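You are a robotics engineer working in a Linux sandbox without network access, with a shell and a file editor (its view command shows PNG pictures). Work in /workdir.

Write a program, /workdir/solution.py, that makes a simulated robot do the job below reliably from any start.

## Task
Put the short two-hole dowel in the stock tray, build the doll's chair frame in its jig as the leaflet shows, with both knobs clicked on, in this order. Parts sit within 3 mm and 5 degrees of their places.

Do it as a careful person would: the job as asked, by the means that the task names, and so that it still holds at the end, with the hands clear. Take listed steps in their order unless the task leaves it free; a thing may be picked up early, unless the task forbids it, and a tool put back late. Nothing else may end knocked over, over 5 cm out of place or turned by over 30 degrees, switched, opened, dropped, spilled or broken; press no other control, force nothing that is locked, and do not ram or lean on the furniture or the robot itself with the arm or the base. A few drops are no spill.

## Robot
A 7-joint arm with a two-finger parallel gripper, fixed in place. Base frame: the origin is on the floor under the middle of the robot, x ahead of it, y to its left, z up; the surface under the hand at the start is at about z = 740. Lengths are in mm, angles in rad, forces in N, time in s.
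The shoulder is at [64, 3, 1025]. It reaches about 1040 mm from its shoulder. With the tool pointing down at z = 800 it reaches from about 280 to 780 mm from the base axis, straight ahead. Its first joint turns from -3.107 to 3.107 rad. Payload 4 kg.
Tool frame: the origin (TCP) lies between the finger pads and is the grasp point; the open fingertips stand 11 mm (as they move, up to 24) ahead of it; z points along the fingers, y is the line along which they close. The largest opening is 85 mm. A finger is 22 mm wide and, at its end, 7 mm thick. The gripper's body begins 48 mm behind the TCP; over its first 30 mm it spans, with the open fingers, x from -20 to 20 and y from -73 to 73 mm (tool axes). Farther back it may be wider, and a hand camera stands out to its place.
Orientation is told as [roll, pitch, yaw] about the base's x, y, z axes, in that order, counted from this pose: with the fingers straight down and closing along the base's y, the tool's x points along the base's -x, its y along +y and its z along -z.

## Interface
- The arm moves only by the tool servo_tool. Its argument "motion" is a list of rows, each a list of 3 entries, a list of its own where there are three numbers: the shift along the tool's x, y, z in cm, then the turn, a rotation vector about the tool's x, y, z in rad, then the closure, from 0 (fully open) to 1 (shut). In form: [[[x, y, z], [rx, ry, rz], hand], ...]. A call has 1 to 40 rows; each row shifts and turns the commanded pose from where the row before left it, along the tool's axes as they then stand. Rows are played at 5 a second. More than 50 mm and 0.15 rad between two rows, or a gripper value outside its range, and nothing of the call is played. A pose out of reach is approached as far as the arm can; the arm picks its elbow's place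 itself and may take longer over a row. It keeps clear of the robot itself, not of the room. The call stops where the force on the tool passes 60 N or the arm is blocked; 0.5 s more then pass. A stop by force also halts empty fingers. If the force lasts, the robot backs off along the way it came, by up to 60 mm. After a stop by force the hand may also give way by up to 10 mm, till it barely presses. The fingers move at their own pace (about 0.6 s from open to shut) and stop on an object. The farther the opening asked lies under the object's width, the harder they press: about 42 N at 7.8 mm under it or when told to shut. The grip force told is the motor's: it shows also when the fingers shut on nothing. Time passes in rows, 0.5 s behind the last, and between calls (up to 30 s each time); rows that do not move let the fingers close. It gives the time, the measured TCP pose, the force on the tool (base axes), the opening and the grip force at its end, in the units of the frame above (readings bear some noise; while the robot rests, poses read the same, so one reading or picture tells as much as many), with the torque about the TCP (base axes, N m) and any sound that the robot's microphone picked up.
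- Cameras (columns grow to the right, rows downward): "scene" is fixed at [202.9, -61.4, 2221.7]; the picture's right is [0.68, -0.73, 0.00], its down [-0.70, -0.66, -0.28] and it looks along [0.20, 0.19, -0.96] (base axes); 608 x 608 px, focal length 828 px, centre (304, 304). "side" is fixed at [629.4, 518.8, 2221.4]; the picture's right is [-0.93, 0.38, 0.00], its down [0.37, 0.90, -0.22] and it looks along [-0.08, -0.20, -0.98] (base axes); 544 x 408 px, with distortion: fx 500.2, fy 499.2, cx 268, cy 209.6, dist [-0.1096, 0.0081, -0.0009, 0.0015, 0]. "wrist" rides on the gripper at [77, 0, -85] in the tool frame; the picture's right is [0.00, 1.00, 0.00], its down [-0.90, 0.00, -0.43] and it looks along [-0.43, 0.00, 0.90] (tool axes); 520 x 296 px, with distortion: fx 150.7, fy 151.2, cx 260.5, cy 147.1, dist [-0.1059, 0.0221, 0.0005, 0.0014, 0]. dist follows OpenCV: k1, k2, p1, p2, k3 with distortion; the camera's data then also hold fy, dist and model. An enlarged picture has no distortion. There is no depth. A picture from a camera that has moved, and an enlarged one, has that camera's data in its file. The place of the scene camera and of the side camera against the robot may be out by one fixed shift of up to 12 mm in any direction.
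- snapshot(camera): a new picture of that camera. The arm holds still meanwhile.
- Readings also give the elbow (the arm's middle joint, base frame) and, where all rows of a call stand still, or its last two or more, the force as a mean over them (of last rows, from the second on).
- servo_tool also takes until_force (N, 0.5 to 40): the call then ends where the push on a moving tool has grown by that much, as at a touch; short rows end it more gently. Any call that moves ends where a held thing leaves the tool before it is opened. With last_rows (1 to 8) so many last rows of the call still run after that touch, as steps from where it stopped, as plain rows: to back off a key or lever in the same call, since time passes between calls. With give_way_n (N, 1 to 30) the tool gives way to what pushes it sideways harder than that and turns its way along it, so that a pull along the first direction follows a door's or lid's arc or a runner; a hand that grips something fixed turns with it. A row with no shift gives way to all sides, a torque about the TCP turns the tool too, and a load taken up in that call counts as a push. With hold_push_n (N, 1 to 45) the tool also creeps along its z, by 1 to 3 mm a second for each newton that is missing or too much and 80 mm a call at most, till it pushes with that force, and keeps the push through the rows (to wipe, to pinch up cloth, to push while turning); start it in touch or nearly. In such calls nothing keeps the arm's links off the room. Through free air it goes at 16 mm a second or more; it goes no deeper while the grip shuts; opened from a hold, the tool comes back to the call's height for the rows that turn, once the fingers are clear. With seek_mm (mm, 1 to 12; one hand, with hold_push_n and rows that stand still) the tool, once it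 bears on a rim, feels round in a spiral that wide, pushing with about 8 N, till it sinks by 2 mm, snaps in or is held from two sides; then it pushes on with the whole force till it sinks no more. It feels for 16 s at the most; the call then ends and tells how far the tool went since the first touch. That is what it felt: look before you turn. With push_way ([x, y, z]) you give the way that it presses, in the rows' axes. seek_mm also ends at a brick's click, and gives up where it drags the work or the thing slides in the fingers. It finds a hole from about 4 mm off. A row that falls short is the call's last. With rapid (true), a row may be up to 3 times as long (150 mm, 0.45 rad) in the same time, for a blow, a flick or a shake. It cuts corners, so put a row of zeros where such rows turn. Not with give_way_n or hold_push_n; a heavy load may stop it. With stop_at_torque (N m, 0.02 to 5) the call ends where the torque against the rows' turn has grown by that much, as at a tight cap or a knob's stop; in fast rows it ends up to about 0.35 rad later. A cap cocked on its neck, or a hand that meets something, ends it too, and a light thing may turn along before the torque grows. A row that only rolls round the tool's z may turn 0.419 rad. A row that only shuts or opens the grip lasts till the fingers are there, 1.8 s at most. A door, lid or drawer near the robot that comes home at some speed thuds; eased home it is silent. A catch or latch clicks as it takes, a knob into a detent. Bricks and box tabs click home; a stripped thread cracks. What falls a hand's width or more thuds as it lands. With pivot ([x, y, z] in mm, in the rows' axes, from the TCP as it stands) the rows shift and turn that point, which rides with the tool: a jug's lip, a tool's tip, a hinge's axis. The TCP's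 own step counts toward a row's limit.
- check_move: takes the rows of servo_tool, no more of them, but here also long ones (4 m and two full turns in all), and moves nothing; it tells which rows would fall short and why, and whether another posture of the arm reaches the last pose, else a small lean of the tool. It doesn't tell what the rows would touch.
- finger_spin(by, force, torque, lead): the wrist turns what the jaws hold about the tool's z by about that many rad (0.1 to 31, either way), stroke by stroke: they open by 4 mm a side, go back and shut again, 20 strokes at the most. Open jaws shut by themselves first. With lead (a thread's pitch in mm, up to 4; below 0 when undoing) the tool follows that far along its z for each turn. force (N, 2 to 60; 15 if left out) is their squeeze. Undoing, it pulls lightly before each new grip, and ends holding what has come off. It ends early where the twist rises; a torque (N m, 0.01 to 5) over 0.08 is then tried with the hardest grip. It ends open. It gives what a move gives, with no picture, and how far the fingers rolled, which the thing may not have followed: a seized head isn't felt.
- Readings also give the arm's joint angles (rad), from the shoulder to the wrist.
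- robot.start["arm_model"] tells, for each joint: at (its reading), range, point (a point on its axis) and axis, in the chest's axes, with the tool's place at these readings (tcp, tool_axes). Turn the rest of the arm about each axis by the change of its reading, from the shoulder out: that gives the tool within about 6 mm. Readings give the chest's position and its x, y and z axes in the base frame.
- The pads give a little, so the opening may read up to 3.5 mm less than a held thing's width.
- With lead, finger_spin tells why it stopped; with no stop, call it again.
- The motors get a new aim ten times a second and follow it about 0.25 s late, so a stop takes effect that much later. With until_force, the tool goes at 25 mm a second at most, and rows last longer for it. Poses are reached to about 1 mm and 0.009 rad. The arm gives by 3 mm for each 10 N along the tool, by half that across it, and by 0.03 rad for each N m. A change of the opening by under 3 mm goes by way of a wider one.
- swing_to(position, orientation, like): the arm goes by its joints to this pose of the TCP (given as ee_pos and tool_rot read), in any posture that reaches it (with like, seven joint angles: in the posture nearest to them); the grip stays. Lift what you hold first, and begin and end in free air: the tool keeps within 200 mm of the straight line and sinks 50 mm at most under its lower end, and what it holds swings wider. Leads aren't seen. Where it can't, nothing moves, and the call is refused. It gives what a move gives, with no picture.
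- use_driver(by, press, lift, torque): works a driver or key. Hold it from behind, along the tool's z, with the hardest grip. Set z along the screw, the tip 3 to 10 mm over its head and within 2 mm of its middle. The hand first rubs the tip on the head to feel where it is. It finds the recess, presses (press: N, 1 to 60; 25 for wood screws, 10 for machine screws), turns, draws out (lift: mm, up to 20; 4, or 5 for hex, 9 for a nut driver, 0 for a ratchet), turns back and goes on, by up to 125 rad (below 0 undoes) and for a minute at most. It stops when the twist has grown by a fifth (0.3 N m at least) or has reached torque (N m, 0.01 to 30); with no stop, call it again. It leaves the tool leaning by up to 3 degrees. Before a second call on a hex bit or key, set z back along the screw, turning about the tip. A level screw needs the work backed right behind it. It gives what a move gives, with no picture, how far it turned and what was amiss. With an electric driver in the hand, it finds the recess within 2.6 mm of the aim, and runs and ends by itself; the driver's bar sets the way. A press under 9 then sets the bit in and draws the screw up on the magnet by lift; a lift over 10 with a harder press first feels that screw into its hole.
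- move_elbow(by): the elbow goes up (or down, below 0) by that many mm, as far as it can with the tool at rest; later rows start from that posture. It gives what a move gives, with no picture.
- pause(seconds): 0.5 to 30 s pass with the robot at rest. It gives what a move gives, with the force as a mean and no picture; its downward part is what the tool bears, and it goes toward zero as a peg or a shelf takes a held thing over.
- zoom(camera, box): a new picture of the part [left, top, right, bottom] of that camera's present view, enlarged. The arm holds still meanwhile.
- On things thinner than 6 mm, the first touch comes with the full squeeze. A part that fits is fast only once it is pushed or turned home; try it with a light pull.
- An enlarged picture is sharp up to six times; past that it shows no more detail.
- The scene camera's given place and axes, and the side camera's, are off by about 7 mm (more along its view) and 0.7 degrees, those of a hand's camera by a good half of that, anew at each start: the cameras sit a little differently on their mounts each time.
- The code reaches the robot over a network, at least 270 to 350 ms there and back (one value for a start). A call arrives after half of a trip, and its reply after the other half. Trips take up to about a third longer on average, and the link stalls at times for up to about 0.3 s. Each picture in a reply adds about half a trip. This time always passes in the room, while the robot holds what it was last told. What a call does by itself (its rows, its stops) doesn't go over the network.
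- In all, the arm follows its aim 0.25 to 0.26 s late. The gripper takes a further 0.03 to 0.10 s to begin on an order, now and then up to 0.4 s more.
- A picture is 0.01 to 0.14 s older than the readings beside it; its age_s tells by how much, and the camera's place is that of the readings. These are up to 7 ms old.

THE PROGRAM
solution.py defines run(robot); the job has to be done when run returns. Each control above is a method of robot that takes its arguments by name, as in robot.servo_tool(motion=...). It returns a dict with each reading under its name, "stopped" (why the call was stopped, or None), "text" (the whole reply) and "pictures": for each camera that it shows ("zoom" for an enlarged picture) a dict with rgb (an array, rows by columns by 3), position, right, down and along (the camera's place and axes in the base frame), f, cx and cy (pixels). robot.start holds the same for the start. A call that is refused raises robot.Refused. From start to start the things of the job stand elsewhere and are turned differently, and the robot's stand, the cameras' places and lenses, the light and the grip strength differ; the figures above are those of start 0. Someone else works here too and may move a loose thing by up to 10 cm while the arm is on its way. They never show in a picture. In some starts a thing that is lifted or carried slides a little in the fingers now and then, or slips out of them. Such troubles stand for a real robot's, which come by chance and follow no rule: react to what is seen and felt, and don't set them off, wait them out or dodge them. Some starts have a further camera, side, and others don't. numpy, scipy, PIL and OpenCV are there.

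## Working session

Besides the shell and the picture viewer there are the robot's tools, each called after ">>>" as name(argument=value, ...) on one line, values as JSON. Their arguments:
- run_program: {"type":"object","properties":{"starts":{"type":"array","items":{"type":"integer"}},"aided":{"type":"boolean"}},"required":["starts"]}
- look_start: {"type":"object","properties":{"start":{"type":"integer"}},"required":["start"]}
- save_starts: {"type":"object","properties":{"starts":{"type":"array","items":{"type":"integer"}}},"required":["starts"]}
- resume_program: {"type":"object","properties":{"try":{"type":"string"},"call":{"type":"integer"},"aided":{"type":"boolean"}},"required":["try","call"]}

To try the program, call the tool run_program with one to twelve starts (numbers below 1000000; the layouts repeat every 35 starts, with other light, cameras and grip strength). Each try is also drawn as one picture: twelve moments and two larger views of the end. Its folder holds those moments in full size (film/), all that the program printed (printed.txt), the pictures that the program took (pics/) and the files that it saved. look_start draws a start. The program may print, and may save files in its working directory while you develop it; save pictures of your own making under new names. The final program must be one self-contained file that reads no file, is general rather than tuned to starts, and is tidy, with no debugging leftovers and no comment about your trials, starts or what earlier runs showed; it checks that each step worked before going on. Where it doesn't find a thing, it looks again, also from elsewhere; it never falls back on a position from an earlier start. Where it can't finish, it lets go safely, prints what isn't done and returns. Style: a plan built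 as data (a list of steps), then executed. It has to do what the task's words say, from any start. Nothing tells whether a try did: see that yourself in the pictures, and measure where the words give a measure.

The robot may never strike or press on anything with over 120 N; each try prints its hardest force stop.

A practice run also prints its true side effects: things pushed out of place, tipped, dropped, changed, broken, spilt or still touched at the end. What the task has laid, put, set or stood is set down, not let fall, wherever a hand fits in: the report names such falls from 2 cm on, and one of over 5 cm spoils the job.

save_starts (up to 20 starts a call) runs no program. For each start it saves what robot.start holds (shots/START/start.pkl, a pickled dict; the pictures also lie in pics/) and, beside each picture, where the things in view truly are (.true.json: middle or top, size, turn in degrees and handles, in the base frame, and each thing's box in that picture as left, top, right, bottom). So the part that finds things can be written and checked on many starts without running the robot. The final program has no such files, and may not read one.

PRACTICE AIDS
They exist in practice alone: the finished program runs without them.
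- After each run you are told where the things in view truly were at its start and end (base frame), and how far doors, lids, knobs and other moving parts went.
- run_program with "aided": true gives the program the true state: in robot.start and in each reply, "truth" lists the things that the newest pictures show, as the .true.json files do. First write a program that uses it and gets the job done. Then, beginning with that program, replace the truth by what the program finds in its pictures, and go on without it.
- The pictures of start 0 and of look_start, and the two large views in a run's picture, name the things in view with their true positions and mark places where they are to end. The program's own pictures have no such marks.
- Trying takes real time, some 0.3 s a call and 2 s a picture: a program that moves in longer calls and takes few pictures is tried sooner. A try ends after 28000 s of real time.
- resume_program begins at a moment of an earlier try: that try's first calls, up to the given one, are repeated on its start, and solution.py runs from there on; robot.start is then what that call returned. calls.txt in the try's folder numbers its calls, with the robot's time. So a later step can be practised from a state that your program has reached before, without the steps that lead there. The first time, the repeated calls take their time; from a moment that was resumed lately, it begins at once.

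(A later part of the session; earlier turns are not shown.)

```bash
cd /workdir && sed -n 1630,2078p solution.py
```

```text
        if not places:
            raise Trouble("there is no free place on the table")
        return zip(*places)

# ---------------------------------------------------------------- the job

@dataclass(frozen=True)
class Step:
    text: str
    shape: Shape
    how: str  # "lay" in the tray, "stand" in a socket, "thread" on the rods or "click" on a tip
    side: int  # -1 or 1 for one of the rods, 0 for both or neither
    foot: float  # how high above the table the part's underside comes to rest

    @property
    def on_rods(self):
        return self.how in ("thread", "click")

    @property
    def depth(self):
        """How far the part sinks from where it first meets the tray, socket or rod."""
        return {"lay": TRAY_HEIGHT, "stand": JIG_HEIGHT}.get(self.how, TIP_HEIGHT) - self.foot

    @property
    def rise(self):
        """How high above its seat the part is brought in."""
        return {"lay": PICK_RISE, "stand": ROD_HALF + 45}.get(self.how, self.depth + 28)


def both(text, shape, how, foot):
    return [Step(text % which, shape, how, side, foot) for which, side in (("first", -1), ("second", 1))]


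STACK = SOCKET_FLOOR + np.cumsum([ROD_FOOT, 25, 22, 68, 22])
TIP_HEIGHT = SOCKET_FLOOR + 2 * ROD_HALF

PLAN = [
    Step("put the two-hole dowel in the stock tray", DOWEL, "lay", 0, TRAY_FLOOR),
    *both("stand the %s rod in the jig", ROD, "stand", SOCKET_FLOOR),
    Step("thread the lower rail on by its inner holes", RAIL, "thread", 0, STACK[0]),
    *both("thread the %s orange bead on", ORANGE_BEAD, "thread", STACK[1]),
    *both("thread the %s sleeve on", SLEEVE, "thread", STACK[2]),
    *both("thread the %s green bead on", GREEN_BEAD, "thread", STACK[3]),
    Step("thread the upper rail on by its inner holes", RAIL, "thread", 0, STACK[4]),
    *both("click the %s knob on", KNOB, "click", TIP_HEIGHT - KNOB_BORE),
]

SQUEEZE = 9.0  # how far under a thing's width the opening is asked
ATTEMPTS = 10
STROKES = 6
GAPS = (3, 9, 16)  # how far above its place a load may be when the fingers get no lower
TRAY_PLAY = 21  # how far the dowel can roll to either side in the tray
PROBES = [(0, 0), (0, 0), (0, 1), (0, -1), (1, 0), (-1, 0), (0, 2), (0, -2)]  # across and along the pads


class Builder:
    """Carries out the steps."""

    def __init__(self, robot):
        self.bench = Bench(robot)
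        self.arm, self.eye = self.bench.arm, self.bench.eye
        self.planner = Planner(self.bench)
        self.tips = {}  # where the tips of the standing rods were last seen
        self.taken_from = None  # where the load was picked up
        self.tried = []  # the poses from which the hand has reached for this step's part
        self.awkward = None  # a load that has given trouble before
        self.engaged = False  # whether the load is in its socket or on its rod
        self.delivered = False  # whether the step's part has been let go at its seat

    # ---- where things go

    def tray(self):
        self.bench.search_for(TRAY)
        if not self.bench.loose(TRAY):
            raise Trouble("the tray was not found")
        return self.bench.loose(TRAY)[0]

    def seat(self, step):
        base = self.tray() if step.how == "lay" else self.bench.jig
        if step.shape in BARS:
            return base.pose @ lying(0, step.foot + RAIL_RADIUS)
        return base.pose @ standing(0, step.foot + step.shape.half).shifted([step.side * SOCKET_X, 0, 0])

    def seats(self, step):
        return likenesses(step.shape, self.seat(step), step.shape is RAIL)

    def entry(self, step):
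        """The part's pose where it first meets the tray, socket or rod."""
        pose = self.seat(step).shifted(step.depth * UP)
        if not step.on_rods:
            return pose
        if step.side:
            return Pose(np.append(self.tips[step.side][:2], pose.p[2]), pose.R)
        middle, span = (self.tips[1] + self.tips[-1]) / 2, self.tips[1] - self.tips[-1]
        return lying(azimuth_of(span), 0).shifted(np.append(middle[:2], pose.p[2]))

    # ---- picking up

    def fetch(self, step):
        """Picks up a part for the step, or else moves one to a better place."""
        bench = self.bench
        if step.shape in BARS:
            bench.search_for(BAR)
            bench.tell_bars_apart()
        elif not bench.loose(step.shape):
            bench.search_for(step.shape)
        parts = bench.loose(step.shape)
        if not parts:
            bench.find_again(bench.loose(BAR))
            raise Trouble("no %s was found" % step.shape.name)
        picks = [pick for part in parts for pick in self.planner.picks(part, "fit", self.seats(step), step.rise)]
        if self.pick_up(picks, step.shape is RAIL):
            return
        if not any(self.relocate(part) for part in parts):
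            bench.find_again(parts)
            raise Trouble("the %s cannot be gripped where it lies" % step.shape.name)
        raise Trouble("the %s had to be moved first" % step.shape.name)

    def relocate(self, part):
        """Carries a part to a better place, or drags a bar there by its end; tells whether it could."""
        places, costs = self.planner.free_places(part)
        just_above = [place.shifted(GAPS[0] * UP) for place in places]
        if self.pick_up(self.planner.picks(part, "move", just_above, PICK_RISE, costs)):
            self.set_aside()
            return True
        shift, picks = self.planner.drag(part) if part.shape in BARS else (None, [])
        if self.take_hold(picks):
            self.arm.feel(self.arm.aim.shifted(shift + 0.5 * UP), force=6, step=3)
            self.leave_on_table()
            return True
        return False

    def pick_up(self, picks, by_holes=False):
        """Lifts a thing in one of these ways; tells whether the arm could get to any of them."""
        pick = self.take_hold(picks, by_holes)
        if not pick:
            return False
        mouths = [pick.thing.pose.place(curve.mean(0)) for curve, _, _ in pick.thing.shape.marks]
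        for rack in self.bench.loose(RACK):
            if mouths and rack.distance(np.array(mouths)).min() < 5:
                self.work_loose(rack)
        self.arm.move(self.arm.aim.shifted(20 * UP), pick.pose, step=12)
        self.check_load()
        return True

    def take_hold(self, picks, by_holes=False):
        """Grips a thing in one of these ways, and returns that way; None if the arm cannot get to any."""
        bench, arm = self.bench, self.arm
        if not picks:
            return None
        arm.grip(open_for(picks[0].thing.shape))
        for pick, pose in product(picks, self.tried):
            pick.cost += 3 * (length(pick.pose.p - pose.p) < 25 and length(rotvec_of(pose.R.T @ pick.pose.R)) < 0.5)
        pick = bench.travel(picks)
        if not pick:
            return None
        self.tried.append(pick.pose)
        thing = pick.thing
        arm.rest()
        bench.confirm(thing)
        pose = aligned(pick.tool @ pick.grip.pose, thing.pose, by_holes)
        if not self.planner.holds(thing, [pick.grip], [pose], PICK_RISE, play=LEEWAY):
            raise Trouble("seen from close by, the %s needs another grip" % thing.shape.name)
        tool = pose @ pick.grip.pose.inverse()
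        arm.move(tool.shifted(45 * UP))
        out = way_out(tool.R)
        if not arm.feel(tool.shifted(SLIDE_IN * out), tool.shifted(6 * out), force=5, step=4):
            arm.feel(tool, force=4, step=1.2)
        if length(arm.pose.p - tool.p) > 2.6 or bench.seen_to_be_gone(thing):
            arm.move(arm.aim.shifted(SLIDE_IN * out), pick.pose)
            bench.find_again([thing] + bench.gone_from_view(but=thing))
            raise Trouble("the %s did not come between the fingers" % thing.shape.name)
        arm.grip(thing.shape.least_width - SQUEEZE)
        held = arm.pose.inverse() @ (thing.pose if thing.shape is RAIL else pose)
        bench.things.remove(thing)
        self.taken_from = thing.pose.p
        bench.load = Thing(BAR if thing.shape is DOWEL else thing.shape, held.shifted([0, -held.p[1], 0]))
        self.check_load()
        return pick

    def work_loose(self, rack):
        """Lifts the load a little. If the rack has caught in one of its holes, rolls it off stroke by stroke."""
        bench, arm, load = self.bench, self.arm, self.bench.load
        tool, pose = arm.aim, arm.pose @ load.pose
        axis = pose.axis * np.sign(np.cross(pose.axis, UP) @ (rack.pose.p - pose.p))
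        points = bench.table.around(pose.p, 200).grid(RACK_TOP, 2).reshape(-1, 3)
        points = points[rack.distance(points) < 4]
        for stroke in range(STROKES):
            before = self.eye.shoot(WHOLE_PICTURE)
            arm.move(arm.aim.shifted(14 * UP), step=3)
            if not rides_along(before, self.eye.shoot(WHOLE_PICTURE), points, bench.masks([before], rack)[0]):
                return
            arm.move(arm.aim.shifted(-14 * UP), step=3)
            arm.grip(open_for(load.shape))
            back, forth = (tool.swung(pose.p, side * 20 * DEG * axis) for side in (-1, 1))
            arm.feel(back.shifted(5.5 * stroke * np.cross(axis, UP)), force=6, step=4)
            arm.grip(0)
            arm.feel(forth.shifted(5.5 * (stroke + 1) * np.cross(axis, UP)), force=10, step=1)
            self.check_load()
        self.leave_on_table()
        raise Trouble("the %s is caught on the rack" % load.shape.name)

    def holding(self):
        load = self.bench.load
        return load and load.shape.least_width - 4.5 < self.arm.opening < load.shape.most_width + 2.5

    def check_load(self):
        if not self.holding():
            raise Trouble("the %s is not in the fingers" % self.bench.load.shape.name)

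    def measure_load(self):
        """Finds how the part sits in the fingers, from pictures of what tells most about it."""
        self.check_load()
        load, tool = self.bench.load, self.arm.pose
        pose = tool @ load.pose
        views = [self.eye.close_up(pose.place(np.vstack(load.shape.hulls)), 8)]
        spots = {ROD: (-ROD_HALF + 13,), RAIL: (SOCKET_X, -SOCKET_X)}.get(load.shape, ())
        views += [self.eye.close_up(pose.place(z * UP), 24) for z in spots]
        found = fit_held(views, self.bench.backdrops(views), load.shape, pose)
        if found.support < 0.5:
            raise Trouble("the %s cannot be made out in the fingers" % load.shape.name)
        load.pose = tool.inverse() @ found.pose
        if angle_between(found.pose.axis, pose.axis) > 10 * DEG:
            raise Trouble("the %s has swung in the fingers" % load.shape.name)

    # ---- putting down

    def carry_to(self, poses, rise, costs=None, gaps=GAPS[:1]):
        """Brings the load straight above a pose that it can get to within one of the gaps, and returns that pose."""
        load = self.bench.load
        for gap in gaps:
            raised = [pose.shifted(gap * UP) for pose in poses]
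            hold = self.bench.travel(self.planner.holds(load, [Grip(load.pose, 0)], raised, rise - gap, costs, LEEWAY))
            if hold:
                self.arm.rest()
                self.check_load()
                return (hold.tool @ load.pose).shifted(-gap * UP)
        raise Trouble("there is no clear way for the %s" % load.shape.name)

    def tool_for(self, pose, by_holes=False):
        """The tool's pose that brings the load to this pose."""
        load = self.bench.load
        return aligned(self.arm.pose @ load.pose, pose, by_holes) @ load.pose.inverse()

    def let_go(self, rise):
        """Opens the fingers and draws them up."""
        self.arm.grip(open_for(self.bench.load.shape))
        self.bench.load, self.engaged = None, False
        tool = self.arm.aim
        clear = tool.shifted(SLIDE_IN * way_out(tool.R))
        self.arm.move(clear, Pose(np.append(clear.p[:2], tool.p[2] + rise), tool.R), step=15)

    def leave_on_table(self):
        """Lets go of the load, and looks where it has come to rest."""
        thing = Thing(self.bench.load.shape, self.arm.pose @ self.bench.load.pose)
        self.let_go(PICK_RISE)
        self.bench.find_again([thing])

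    def set_aside(self):
        """Sets the load down on a clear part of the table."""
        places, costs = self.planner.free_places(self.bench.load)
        tool = self.tool_for(self.carry_to(places, PICK_RISE, costs, GAPS))
        if not self.arm.feel(tool.shifted(6 * UP), force=4, step=4):
            self.arm.feel(tool.shifted(-15 * UP), force=3, step=1)
        self.leave_on_table()

    def fit_in(self, step):
        """Brings the load to its seat and lets go of it there."""
        self.carry_to(self.seats(step), step.rise)
        if step.how == "lay":
            self.bench.confirm(self.tray())
        for probe in PROBES:
            offset = frame_on(UP, self.arm.pose.R[:, 1]) @ (*probe, 0) * (1.8 if step.how == "stand" else 2.6)
            if self.enter(step, offset) and (step.how == "click" or self.sink(step, offset)):
                self.delivered = True
                return self.let_go(step.rise)
            if step.on_rods:  # they have play in their sockets, and a miss may push them aside
                self.draw_back(step)
                self.bench.look_at_frame(0)
                self.see_tips()
                self.carry_to(self.seats(step), step.rise)
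        self.draw_back(step)
        self.awkward = self.bench.load
        raise Trouble("the %s did not go in" % step.shape.name)

    def draw_back(self, step):
        """Lifts the load straight up to the height at which it was brought in."""
        sunk = self.seat(step).p[2] + step.rise - self.arm.pose.place(self.bench.load.pose.p)[2]
        self.arm.move(self.arm.aim.shifted(sunk * UP), step=10)

    def enter(self, step, offset):
        """Measures the load beside its way in and feels it past the mouth, or to its click; tells whether it went."""
        arm, jig, by_holes = self.arm, self.bench.jig.pose, step.shape is RAIL
        above = self.tool_for(self.entry(step), by_holes).shifted(18 * UP)
        towards_robot = jig.R[:, 1] * np.sign(jig.local(arm.kin.shoulder)[1])
        arm.move(above, above.shifted(30 * towards_robot * step.on_rods))
        self.measure_load()
        tool = self.tool_for(self.entry(step), by_holes).shifted(offset)
        arm.move(tool.shifted(14 * UP), tool.shifted(5 * UP))
        weight, depth = arm.force[2], {RAIL: 7, KNOB: KNOB_BORE + 9}.get(step.shape, 12)
        touched = arm.feel(tool.shifted(-depth * UP), force=7, step=1.5)
        blocked = touched and arm.pose.p[2] > tool.p[2] - 0.7 * depth
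        if step.how == "click":  # a knob that is well on its tip can be pressed home afterwards
            blocked = not arm.heard_a_click() and arm.pose.p[2] > tool.p[2] - 0.6 * KNOB_BORE
        elif step.shape in BARS and not blocked:  # a bar that rests on one end swings at a very light push
            arm.rest(5)
            blocked = arm.force[2] > weight + 1.3
        self.engaged = not blocked
        self.check_load()
        if blocked:
            arm.move(tool.shifted(10 * UP), step=5)
        return not blocked

    def sink(self, step, offset):
        """Lowers the load, rocking it where it binds; tells whether it came to bear on its seat."""
        arm, load = self.arm, self.bench.load
        tool = self.tool_for(self.seat(step), step.shape is RAIL).shifted(offset)
        for force in (5, 5, 6, 8, 10, 12):
            bears = (arm.feel(tool.shifted(6 * UP), force=force, step=4)
                     or arm.feel(tool.shifted(-10 * UP), force=force, step=1.2))
            self.check_load()
            if not bears:  # it has gone down beside the rods
                self.engaged = False
                return False
            if arm.pose.p[2] < tool.p[2] + (4 if force < 6 else min(14, step.depth / 3)):
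                return True
            pose = arm.pose @ load.pose
            if step.shape is RAIL:
                arm.rock(pose.p, pose.axis, 4.5 * DEG)
            arm.rock(pose.p, arm.pose.R[:, 1], 2.5 * DEG)
        raise Trouble("the %s binds" % step.shape.name)

    def press_home(self, step):
        """Presses on a knob that has not clicked yet, with the shut fingertips."""
        arm = self.arm
        arm.grip(0)
        above = self.entry(step).p + (KNOB.half + fingertip(0) + 25) * UP
        poses = [Pose(above, hand_frame(heading, 0)) for heading in np.arange(0, 360, 30) * DEG]
        self.bench.go_to_one_of(poses, np.zeros(len(poses)))
        start = arm.aim
        arm.feel(start.shifted(-50 * UP), force=20, step=2)
        arm.move(start)
        arm.grip(open_for(KNOB))
        if not arm.heard_a_click():
            print("%s: no click was heard" % step.text)

    # ---- checking

    def inspect(self, step):
        """Whether the step's part is seen in its seat, from a second side if the first leaves doubt."""
        bench = self.bench
        part = Thing(BAR if step.how == "lay" else step.shape, self.seat(step), fixed=True)
        bench.things.append(part)
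        for slant in (40, 25) if step.how == "click" else (0, 35):
            if step.how == "lay":
                bench.look_from(part.pose.p, 260, slant * DEG, azimuth_of(part.pose.axis) + np.pi / 2)
            else:
                bench.look_at_frame(slant * DEG)
            if bench.seen_in_place(part, 0.6, TRAY_PLAY if step.how == "lay" else 0):
                return True
        bench.things.remove(part)
        return False

    def see_tips(self):
        """Measures from here where the tips of the standing rods are."""
        bench, jig = self.bench, self.bench.jig.pose
        rails = bench.built(RAIL)
        if len(rails) == 2:  # the upper rail leaves too little of them to see, but holds them
            rail = bench.seen_in_place(rails[1], 0.6) or rails[1].pose
            along = rail.axis * np.sign(rail.axis @ jig.R[:, 0])
            self.tips = {side: rail.p + side * SOCKET_X * along for side in (-1, 1)}
            return
        for rod in bench.built(ROD):
            foot = rod.pose.shifted(-ROD_HALF * UP)
            view = self.eye.close_up(foot.place(ROD_TIP.hulls[0]), 10)
            found = fit([view], ROD_TIP, foot, np.array([0.2, 0.2, 0.2, 0.02, 0.02, 0]), 5)
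            side = np.sign(jig.local(foot.p)[0])
            self.tips[side] = (found.pose if found.support > 0.6 else foot).place(2 * ROD_HALF * UP)

    # ---- one step from start to end

    def carry_out(self, step):
        self.arm.sounds, self.tried = [], []
        for _ in range(ATTEMPTS):
            try:
                return self.attempt(step)
            except Trouble as why:
                print("%s: %s" % (step.text, why))
        raise Trouble("all attempts to %s failed" % step.text)

    def attempt(self, step):
        if self.bench.load:
            self.recover(step)
        if not self.delivered:
            if not self.bench.load:
                self.fetch(step)
            self.fit_in(step)
        if step.how == "click" and not self.arm.heard_a_click():
            self.press_home(step)
        seated = self.inspect(step)
        self.delivered = False
        if not seated:
            self.look_for_lost(step, self.seat(step).p)
            raise Trouble("the %s was not in its place" % step.shape.name)
        if step.how in ("stand", "thread"):
            self.see_tips()

    def recover(self, step):
        """Frees the hand of a load that is lost or stuck, or that has been tried twice in this grip."""
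        load = self.bench.load
        self.arm.settle()
        if self.engaged or not self.holding():
            place, seat = self.arm.pose.place(load.pose.p), self.seat(step).p
            self.delivered = length((place - seat)[:2]) < 15
            self.let_go(max(30, (seat[2] + step.rise if self.delivered else TABLE_Z + 100) - place[2]))
            if not self.delivered:
                self.look_for_lost(step, place)
        elif load is self.awkward:
            self.set_aside()
            self.look_for_lost(step, self.taken_from)
        self.awkward = load

    def look_for_lost(self, step, place):
        """Looks for a part that went astray between its pick and the place, and for the tray it was bound for."""
        self.bench.search_for(step.shape, (place + self.taken_from) / 2)
        if step.how == "lay":
            self.bench.find_again(self.bench.loose(TRAY))

    def stand_down(self):
        """Sets down whatever is still in the fingers: on a clear place or, failing that, straight below."""
        with suppress(Trouble):
            if self.holding() and not self.engaged:
                self.set_aside()
        with suppress(Trouble):
            if self.holding():
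                self.arm.feel(self.arm.aim.shifted((TABLE_Z - self.arm.aim.p[2]) * UP), force=4, step=3)
                self.let_go(PICK_RISE)


def run(robot):
    builder, remaining = Builder(robot), list(PLAN)
    try:
        builder.bench.survey()
        while remaining:
            builder.carry_out(remaining[0])
            remaining.pop(0)
    except Exception as why:
        print("Stopped: %s. Not done: %s." % (why, "; ".join(step.text for step in remaining)))
        builder.stand_down()
```

```bash
cd /workdir && ls runs/036_start278 runs/036_start278/film; ls runs/036_start278/pics | head -80; head -70 runs/036_start278/calls.txt | cut -c1-260; ls dev src; cat dev/build.sh
```

```text
runs/036_start278:
calls.txt
film
film.png
pics
printed.txt
solution.py

runs/036_start278/film:
00_0s.png
01_28s.png
02_70s.png
03_119s.png
04_152s.png
05_230s.png
06_287s.png
07_421s.png
08_529s.png
09_664s.png
10_921s.png
11_985s.png
000_scene.json
000_scene.png
000_side.json
000_side.png
000_wrist.json
000_wrist.png
004_zoom.json
004_zoom.png
008_zoom.json
008_zoom.png
012_zoom.json
012_zoom.png
017_zoom.json
017_zoom.png
025_zoom.json
025_zoom.png
032_zoom.json
032_zoom.png
036_zoom.json
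036_zoom.png
039_zoom.json
039_zoom.png
043_zoom.json
043_zoom.png
047_zoom.json
047_zoom.png
051_zoom.json
051_zoom.png
056_zoom.json
056_zoom.png
057_zoom.json
057_zoom.png
062_zoom.json
062_zoom.png
069_zoom.json
069_zoom.png
070_zoom.json
070_zoom.png
072_zoom.json
072_zoom.png
085_zoom.json
085_zoom.png
090_zoom.json
090_zoom.png
091_zoom.json
091_zoom.png
095_zoom.json
095_zoom.png
103_zoom.json
103_zoom.png
104_zoom.json
104_zoom.png
116_zoom.json
116_zoom.png
117_zoom.json
117_zoom.png
121_zoom.json
121_zoom.png
122_zoom.json
122_zoom.png
127_zoom.json
127_zoom.png
138_zoom.json
138_zoom.png
139_zoom.json
139_zoom.png
151_zoom.json
151_zoom.png
152_zoom.json
152_zoom.png
153_zoom.json
153_zoom.png
158_zoom.json
158_zoom.png
159_zoom.json
159_zoom.png
163_zoom.json
163_zoom.png
171_zoom.json
171_zoom.png
1 8.1 s swing_to
2 9.5 s servo_tool
3 9.8 s zoom
4 12.5 s swing_to
5 13.9 s servo_tool
6 14.2 s zoom
7 18.1 s swing_to
8 19.6 s servo_tool
9 19.8 s zoom
10 28.4 s swing_to
11 29.8 s swing_to
12 31.2 s servo_tool
13 31.5 s zoom
14 33.6 s servo_tool
15 38.0 s swing_to
16 42.4 s swing_to
17 43.8 s swing_to
18 45.1 s servo_tool
19 45.5 s zoom
20 47.6 s servo_tool
21 52.1 s swing_to
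22 56.6 s swing_to
23 58.0 s servo_tool
24 58.3 s zoom
25 60.5 s swing_to
26 61.9 s servo_tool
27 62.2 s zoom
28 65.2 s swing_to
29 66.6 s servo_tool
30 66.9 s zoom
31 70.0 s swing_to
32 71.4 s servo_tool
33 71.7 s zoom
34 75.2 s swing_to
35 76.6 s servo_tool
36 76.9 s zoom
37 79.3 s swing_to
38 80.7 s servo_tool
39 81.0 s zoom
40 112.8 s servo_tool
41 115.5 s swing_to
42 116.9 s servo_tool
43 117.2 s zoom
44 117.7 s zoom
45 119.4 s servo_tool
46 122.2 s servo_tool
47 124.1 s servo_tool
48 124.4 s zoom
49 126.4 s servo_tool
50 129.0 s servo_tool
51 133.2 s swing_to
52 134.6 s servo_tool
53 134.9 s zoom
54 135.4 s zoom
55 137.4 s servo_tool
56 137.7 s zoom
57 139.4 s servo_tool
58 142.6 s servo_tool
59 144.4 s servo_tool
60 145.7 s servo_tool
61 148.1 s servo_tool
62 149.5 s servo_tool
63 151.9 s servo_tool
64 165.2 s swing_to
65 166.6 s servo_tool
66 166.9 s zoom
67 170.4 s servo_tool
68 180.4 s swing_to
69 181.8 s servo_tool
70 182.1 s zoom
dev:
ba0.py
base0.py
bear.py
build.sh
colours.py
common.py
det.py
drop.py
dry.py
expA.py
expB.py
expC.py
expD.py
expE.py
expS.py
geom.py
ghost.py
gripview.py
harvest.py
heldall.py
hem.py
lay.py
lg.sh
load.py
log.py
main2.py
main3.py
mc.py
plan.py
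rec.py
recs.py
resume.py
src_015
src_022
src_026
src_027
src_029
src_031
src_032
src_034
stats.py
stock.py
sub.py
survey_main.py

src:
00_head.py
10_kin.py
20_room.py
30_arm.py
40_shapes.py
50_vision.py
60_bench.py
70_plan.py
80_job.py
cd /workdir
if [ "$1" = final ]; then cat src/*.py > solution.py
elif [ "$1" = drop ]; then (cat src/*.py dev/log.py; echo "NDROPS, NMISS, SEED = $2, $3, ${4:-0}"; cat dev/drop.py) > solution.py
else cat src/*.py dev/log.py > solution.py; fi; python -m py_compile solution.py && wc -l solution.py
```

View /workdir/runs/036_start278/film.png

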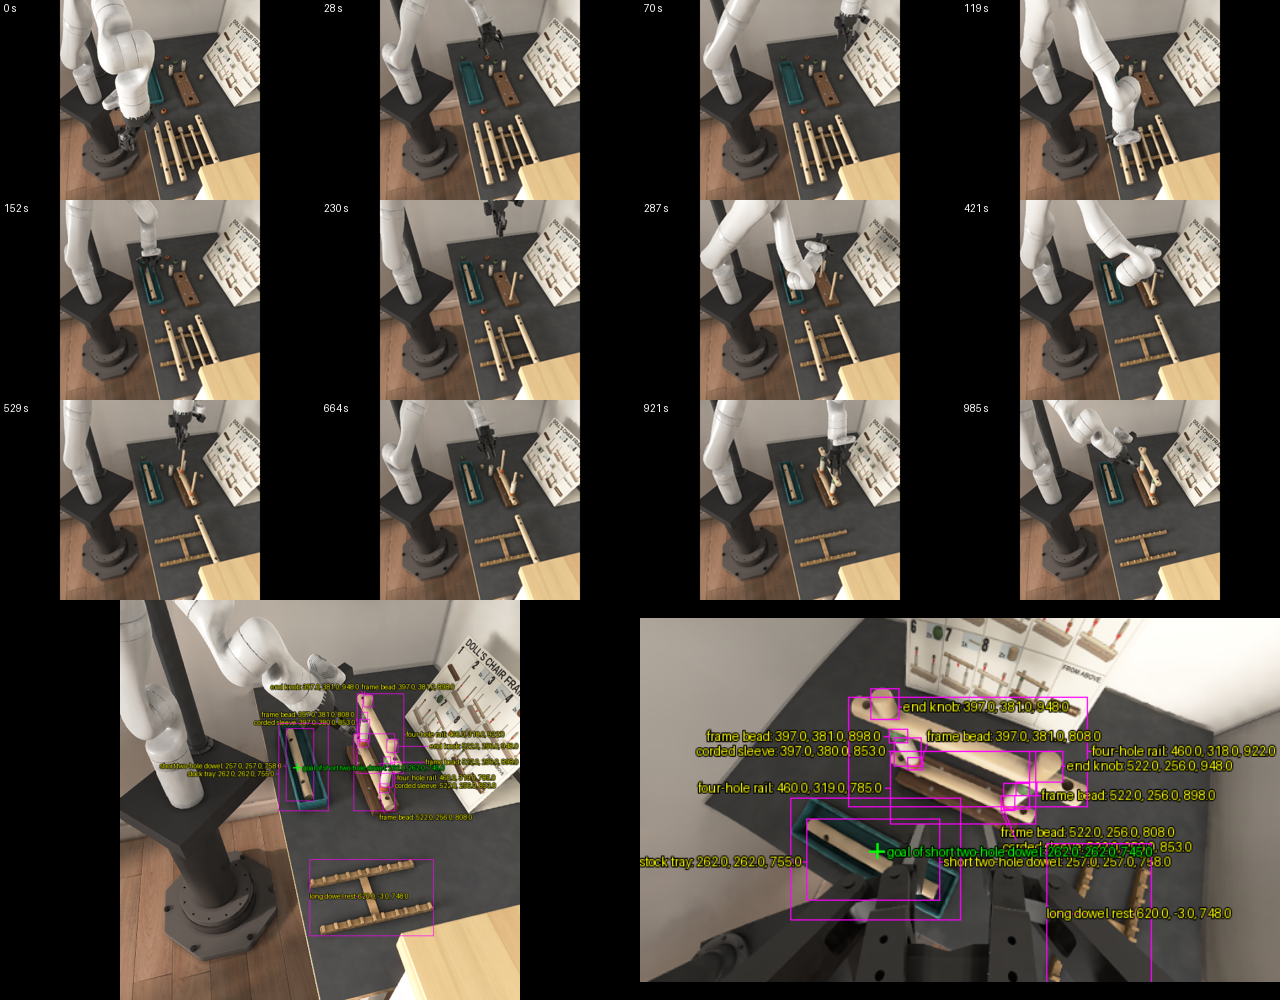

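```bash
cd /workdir && python3 -c "
from PIL import Image
n=['057','069','070','072','085']
W=Image.new('RGB',(1500,900))
for i,k in enumerate(n):
    im=Image.open('runs/036_start278/pics/%s_zoom.png'%k); print(im.size); im.thumbnail((500,450)); W.paste(im,((i%3)*500,(i//3)*450))
W.save('/tmp/d.png')
"; grep -n "def seen_in_place" -A28 solution.py; grep -n "def confirm" -A25 solution.py; grep -n "def open_for" -A8 solution.py; grep -n "def grip" -A16 solution.py
```

```text
(520, 295)
(520, 295)
(520, 295)
(520, 295)
(520, 295)
1392:    def seen_in_place(self, thing, least_support, play=0):
1393-        """The thing's pose measured anew, if a close picture shows it where it should be."""
1394-        seen = self.measure(thing, play)
1395-        return seen.pose if seen.support > least_support and length(seen.pose.p - thing.pose.p) < 5 + play else None
1396-
1397-    def seen_to_be_gone(self, thing):
1398-        """Whether the thing's place is in plain view from here, and the thing is not in it."""
1399-        seen = self.measure(thing)
1400-        return seen.count > 80 and (seen.support < 0.5 or length(seen.pose.p - thing.pose.p) > 5)
1401-
1402-    def confirm(self, thing):
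1403-        """Makes sure from here that the thing and its neighbours are where they were."""
1404-        gone = self.gone_from_view(but=thing)
1405-        pose = self.seen_in_place(thing, 0.5 if thing.shape is TRAY else 0.8)
1406-        if not pose:
1407-            gone.insert(0, thing)
1408-        if gone:
1409-            self.find_again(gone)
1410-            raise Trouble("the %s was not where it had been" % gone[0].shape.name)
1411-        if thing.shape is not TRAY:  # the load hides too much of the tray to measure it better than before
1412-            thing.pose = pose
1413-
1414-# ---------------------------------------------------------------- choosing grips
1415-
1416-FINGER_GAP = 3.5  # between each open finger and the thing
1417-LEAST_ROOM = 2.4
1418-LEAST_ROOM_ABOVE = 12.0  # where the arm swings in
1419-RAIL_PLAY = 0.025
1420-LEEWAY = -0.025  # the play that a plan may lose on the way
1402:    def confirm(self, thing):
1403-        """Makes sure from here that the thing and its neighbours are where they were."""
1404-        gone = self.gone_from_view(but=thing)
1405-        pose = self.seen_in_place(thing, 0.5 if thing.shape is TRAY else 0.8)
1406-        if not pose:
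1407-            gone.insert(0, thing)
1408-        if gone:
1409-            self.find_again(gone)
1410-            raise Trouble("the %s was not where it had been" % gone[0].shape.name)
1411-        if thing.shape is not TRAY:  # the load hides too much of the tray to measure it better than before
1412-            thing.pose = pose
1413-
1414-# ---------------------------------------------------------------- choosing grips
1415-
1416-FINGER_GAP = 3.5  # between each open finger and the thing
1417-LEAST_ROOM = 2.4
1418-LEAST_ROOM_ABOVE = 12.0  # where the arm swings in
1419-RAIL_PLAY = 0.025
1420-LEEWAY = -0.025  # the play that a plan may lose on the way
1421-LEAST_ABOVE_TABLE = 1.7
1422-PICK_RISE = 80.0
1423-SLIDE_IN = 22.0  # the last stretch to a grip, along the pads
1424-INNER_HOLE = (RAIL_RADIUS, 0, SOCKET_X)
1425-
1426-
1427-@dataclass
1441:def open_for(shape):
1442-    return max(2 * (shape.radius + FINGER_GAP), shape.most_width + FINGER_GAP)
1443-
1444-
1445-def grip_pose(lean, roll, along, x, z):
1446-    """A thing whose axis leans from the wrist towards the camera, and crosses the pads at (x, z)."""
1447-    R = turn([0, np.pi - lean, 0]) @ turn(roll * UP)
1448-    return Pose(np.array([x, 0, z]) - along * R[:, 2], R)
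1449-
343:    def grip(self, opening):
344-        self.closure = float(np.clip(1 - opening / MAX_OPENING, 0, 1))
345-        return self.servo(self._still(2))
346-
347-    def move(self, *goals, step=30.0):
348-        """Straight lines through free air."""
349-        if self.servo(self._path(goals, step) + self._still(2)):
350-            raise Trouble("a move was stopped: %s" % self.reply["stopped"])
351-        if length(self.pose.p - goals[-1].p) > 6:
352-            self._take_aim()
353-            raise Trouble("a move fell short")
354-        self._take_aim(afresh=False)
355-
356-    def rock(self, point, axis, angle):
357-        """Swings the tool to and fro about an axis through the point, less and less."""
358-        swings = [self.aim.swung(point, share * angle * axis) for share in (1, -1, 0.5, -0.25, 0)]
359-        self.servo(self._path(swings, 30, 0.03))
--
1445:def grip_pose(lean, roll, along, x, z):
1446-    """A thing whose axis leans from the wrist towards the camera, and crosses the pads at (x, z)."""
1447-    R = turn([0, np.pi - lean, 0]) @ turn(roll * UP)
1448-    return Pose(np.array([x, 0, z]) - along * R[:, 2], R)
1449-
1450-
1451:def grips_for(shape, purpose):
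1452-    """The grips worth trying, best first, to "fit" a thing in, to "move" it or to "drag" it."""
1453-    final = purpose == "fit"
1454-    if shape in BARS:
1455-        leans, best_lean = (45, 60, 72, 82, 90, 98, 108, 120, 135), 90
1456-        places = (75, -75, 100, -100, 115, -115, 128, -128) if purpose == "drag" else (
1457-            0, -6, 6, -13, 13, -22, 22, -34, 34)
1458-    elif shape is ROD:
1459-        leans, best_lean, places = (55, 65, 75, 85, -65, -75), 70, (10, 20, 30, -10, -30, 75)
1460-    elif shape is KNOB:
1461-        leans, best_lean, places = (0, 15, 30, 45, 60, 75, -15, -30), 20, (0, 3)
1462-    else:
1463-        leans, best_lean = (0, 15, 30, 42, 53, 60, 70, -40, -50), 45
1464-        places = (8, 22, -8) if shape is SLEEVE else (0,)
1465-    if shape.half < 100 and not final:
1466-        leans = (0, 15, 30, 45, 60, 75, 90, 120, 135, 150, 180, -15, -25, -40, -60, -90, -120, -135, -155)
1467-    rolls = (0, -8, 8, -16, 16, -21, 21, -26, 26, -34, 34) if shape is RAIL and final else (0,)
```

View /tmp/d.png

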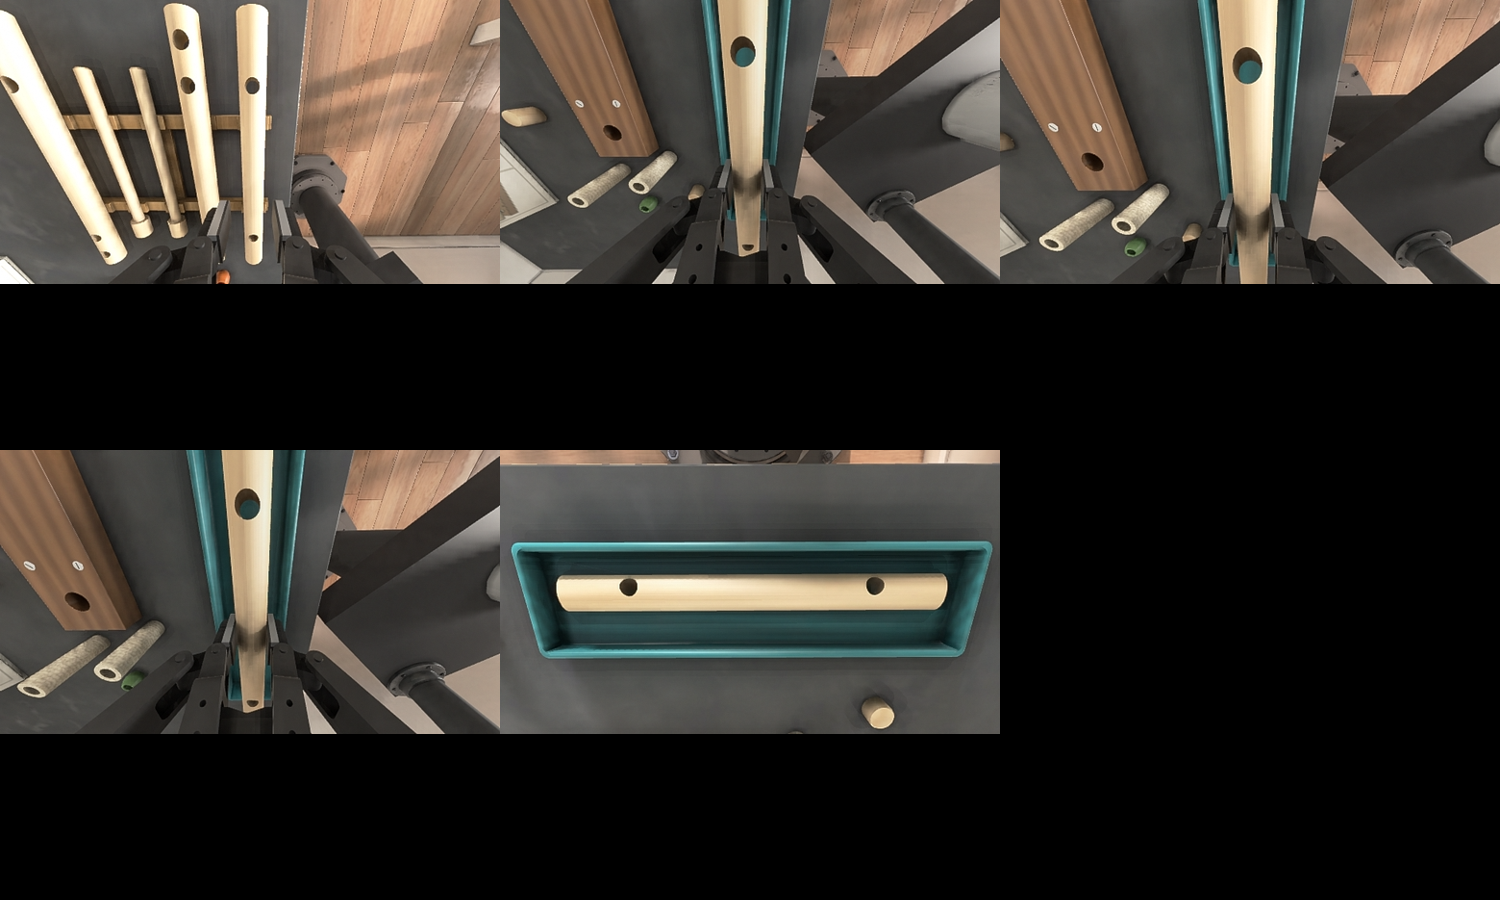

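```bash
cd /workdir && python3 -c "
from PIL import Image
W=Image.new('RGB',(2400,800))
for i,s in enumerate((259,260,262)):
    W.paste(Image.open('runs/035_start%d/film.png'%s).crop((120,600,520,1000)).resize((800,800),Image.LANCZOS),(i*800,0))
W.save('/tmp/e.png')
"; cmp solution.py runs/036_start278/solution.py && cmp solution.py runs/035_start255/solution.py && echo unchanged; grep -l "no click\|Stopped" runs/03[56]_start*/printed.txt
```

```text
unchanged
```

View /tmp/e.png

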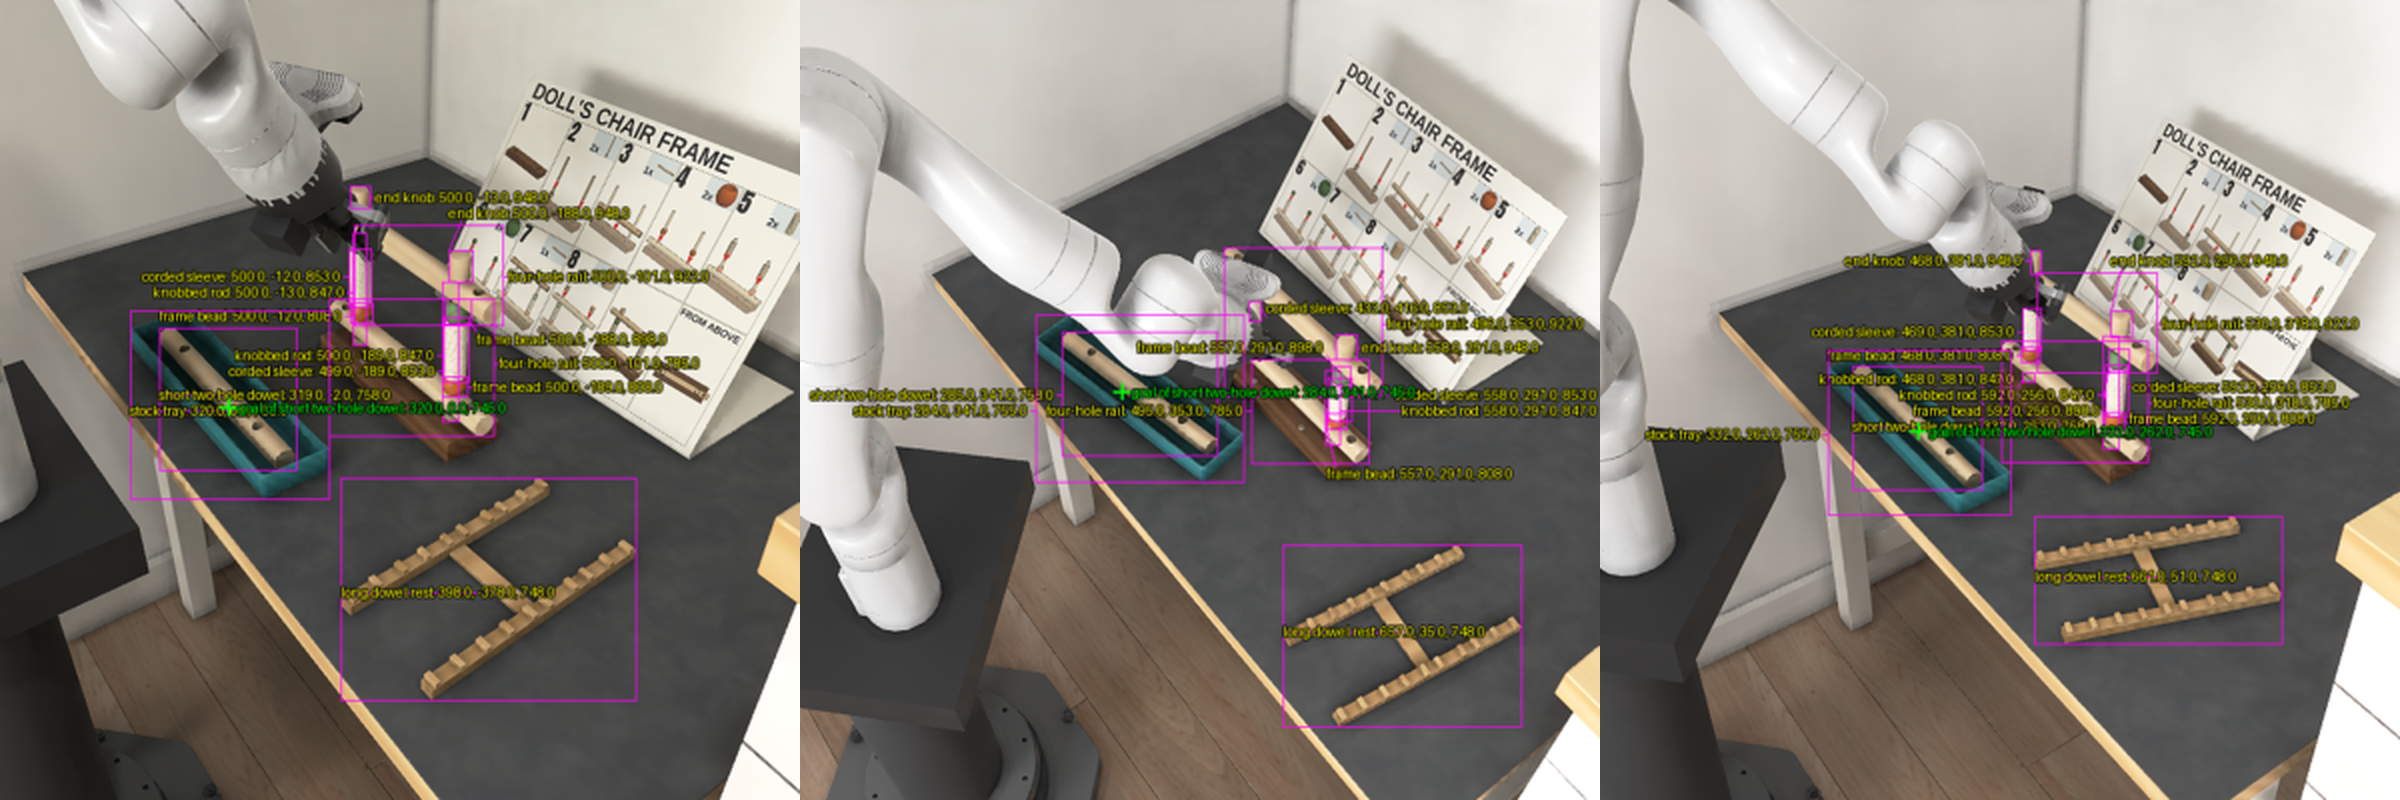

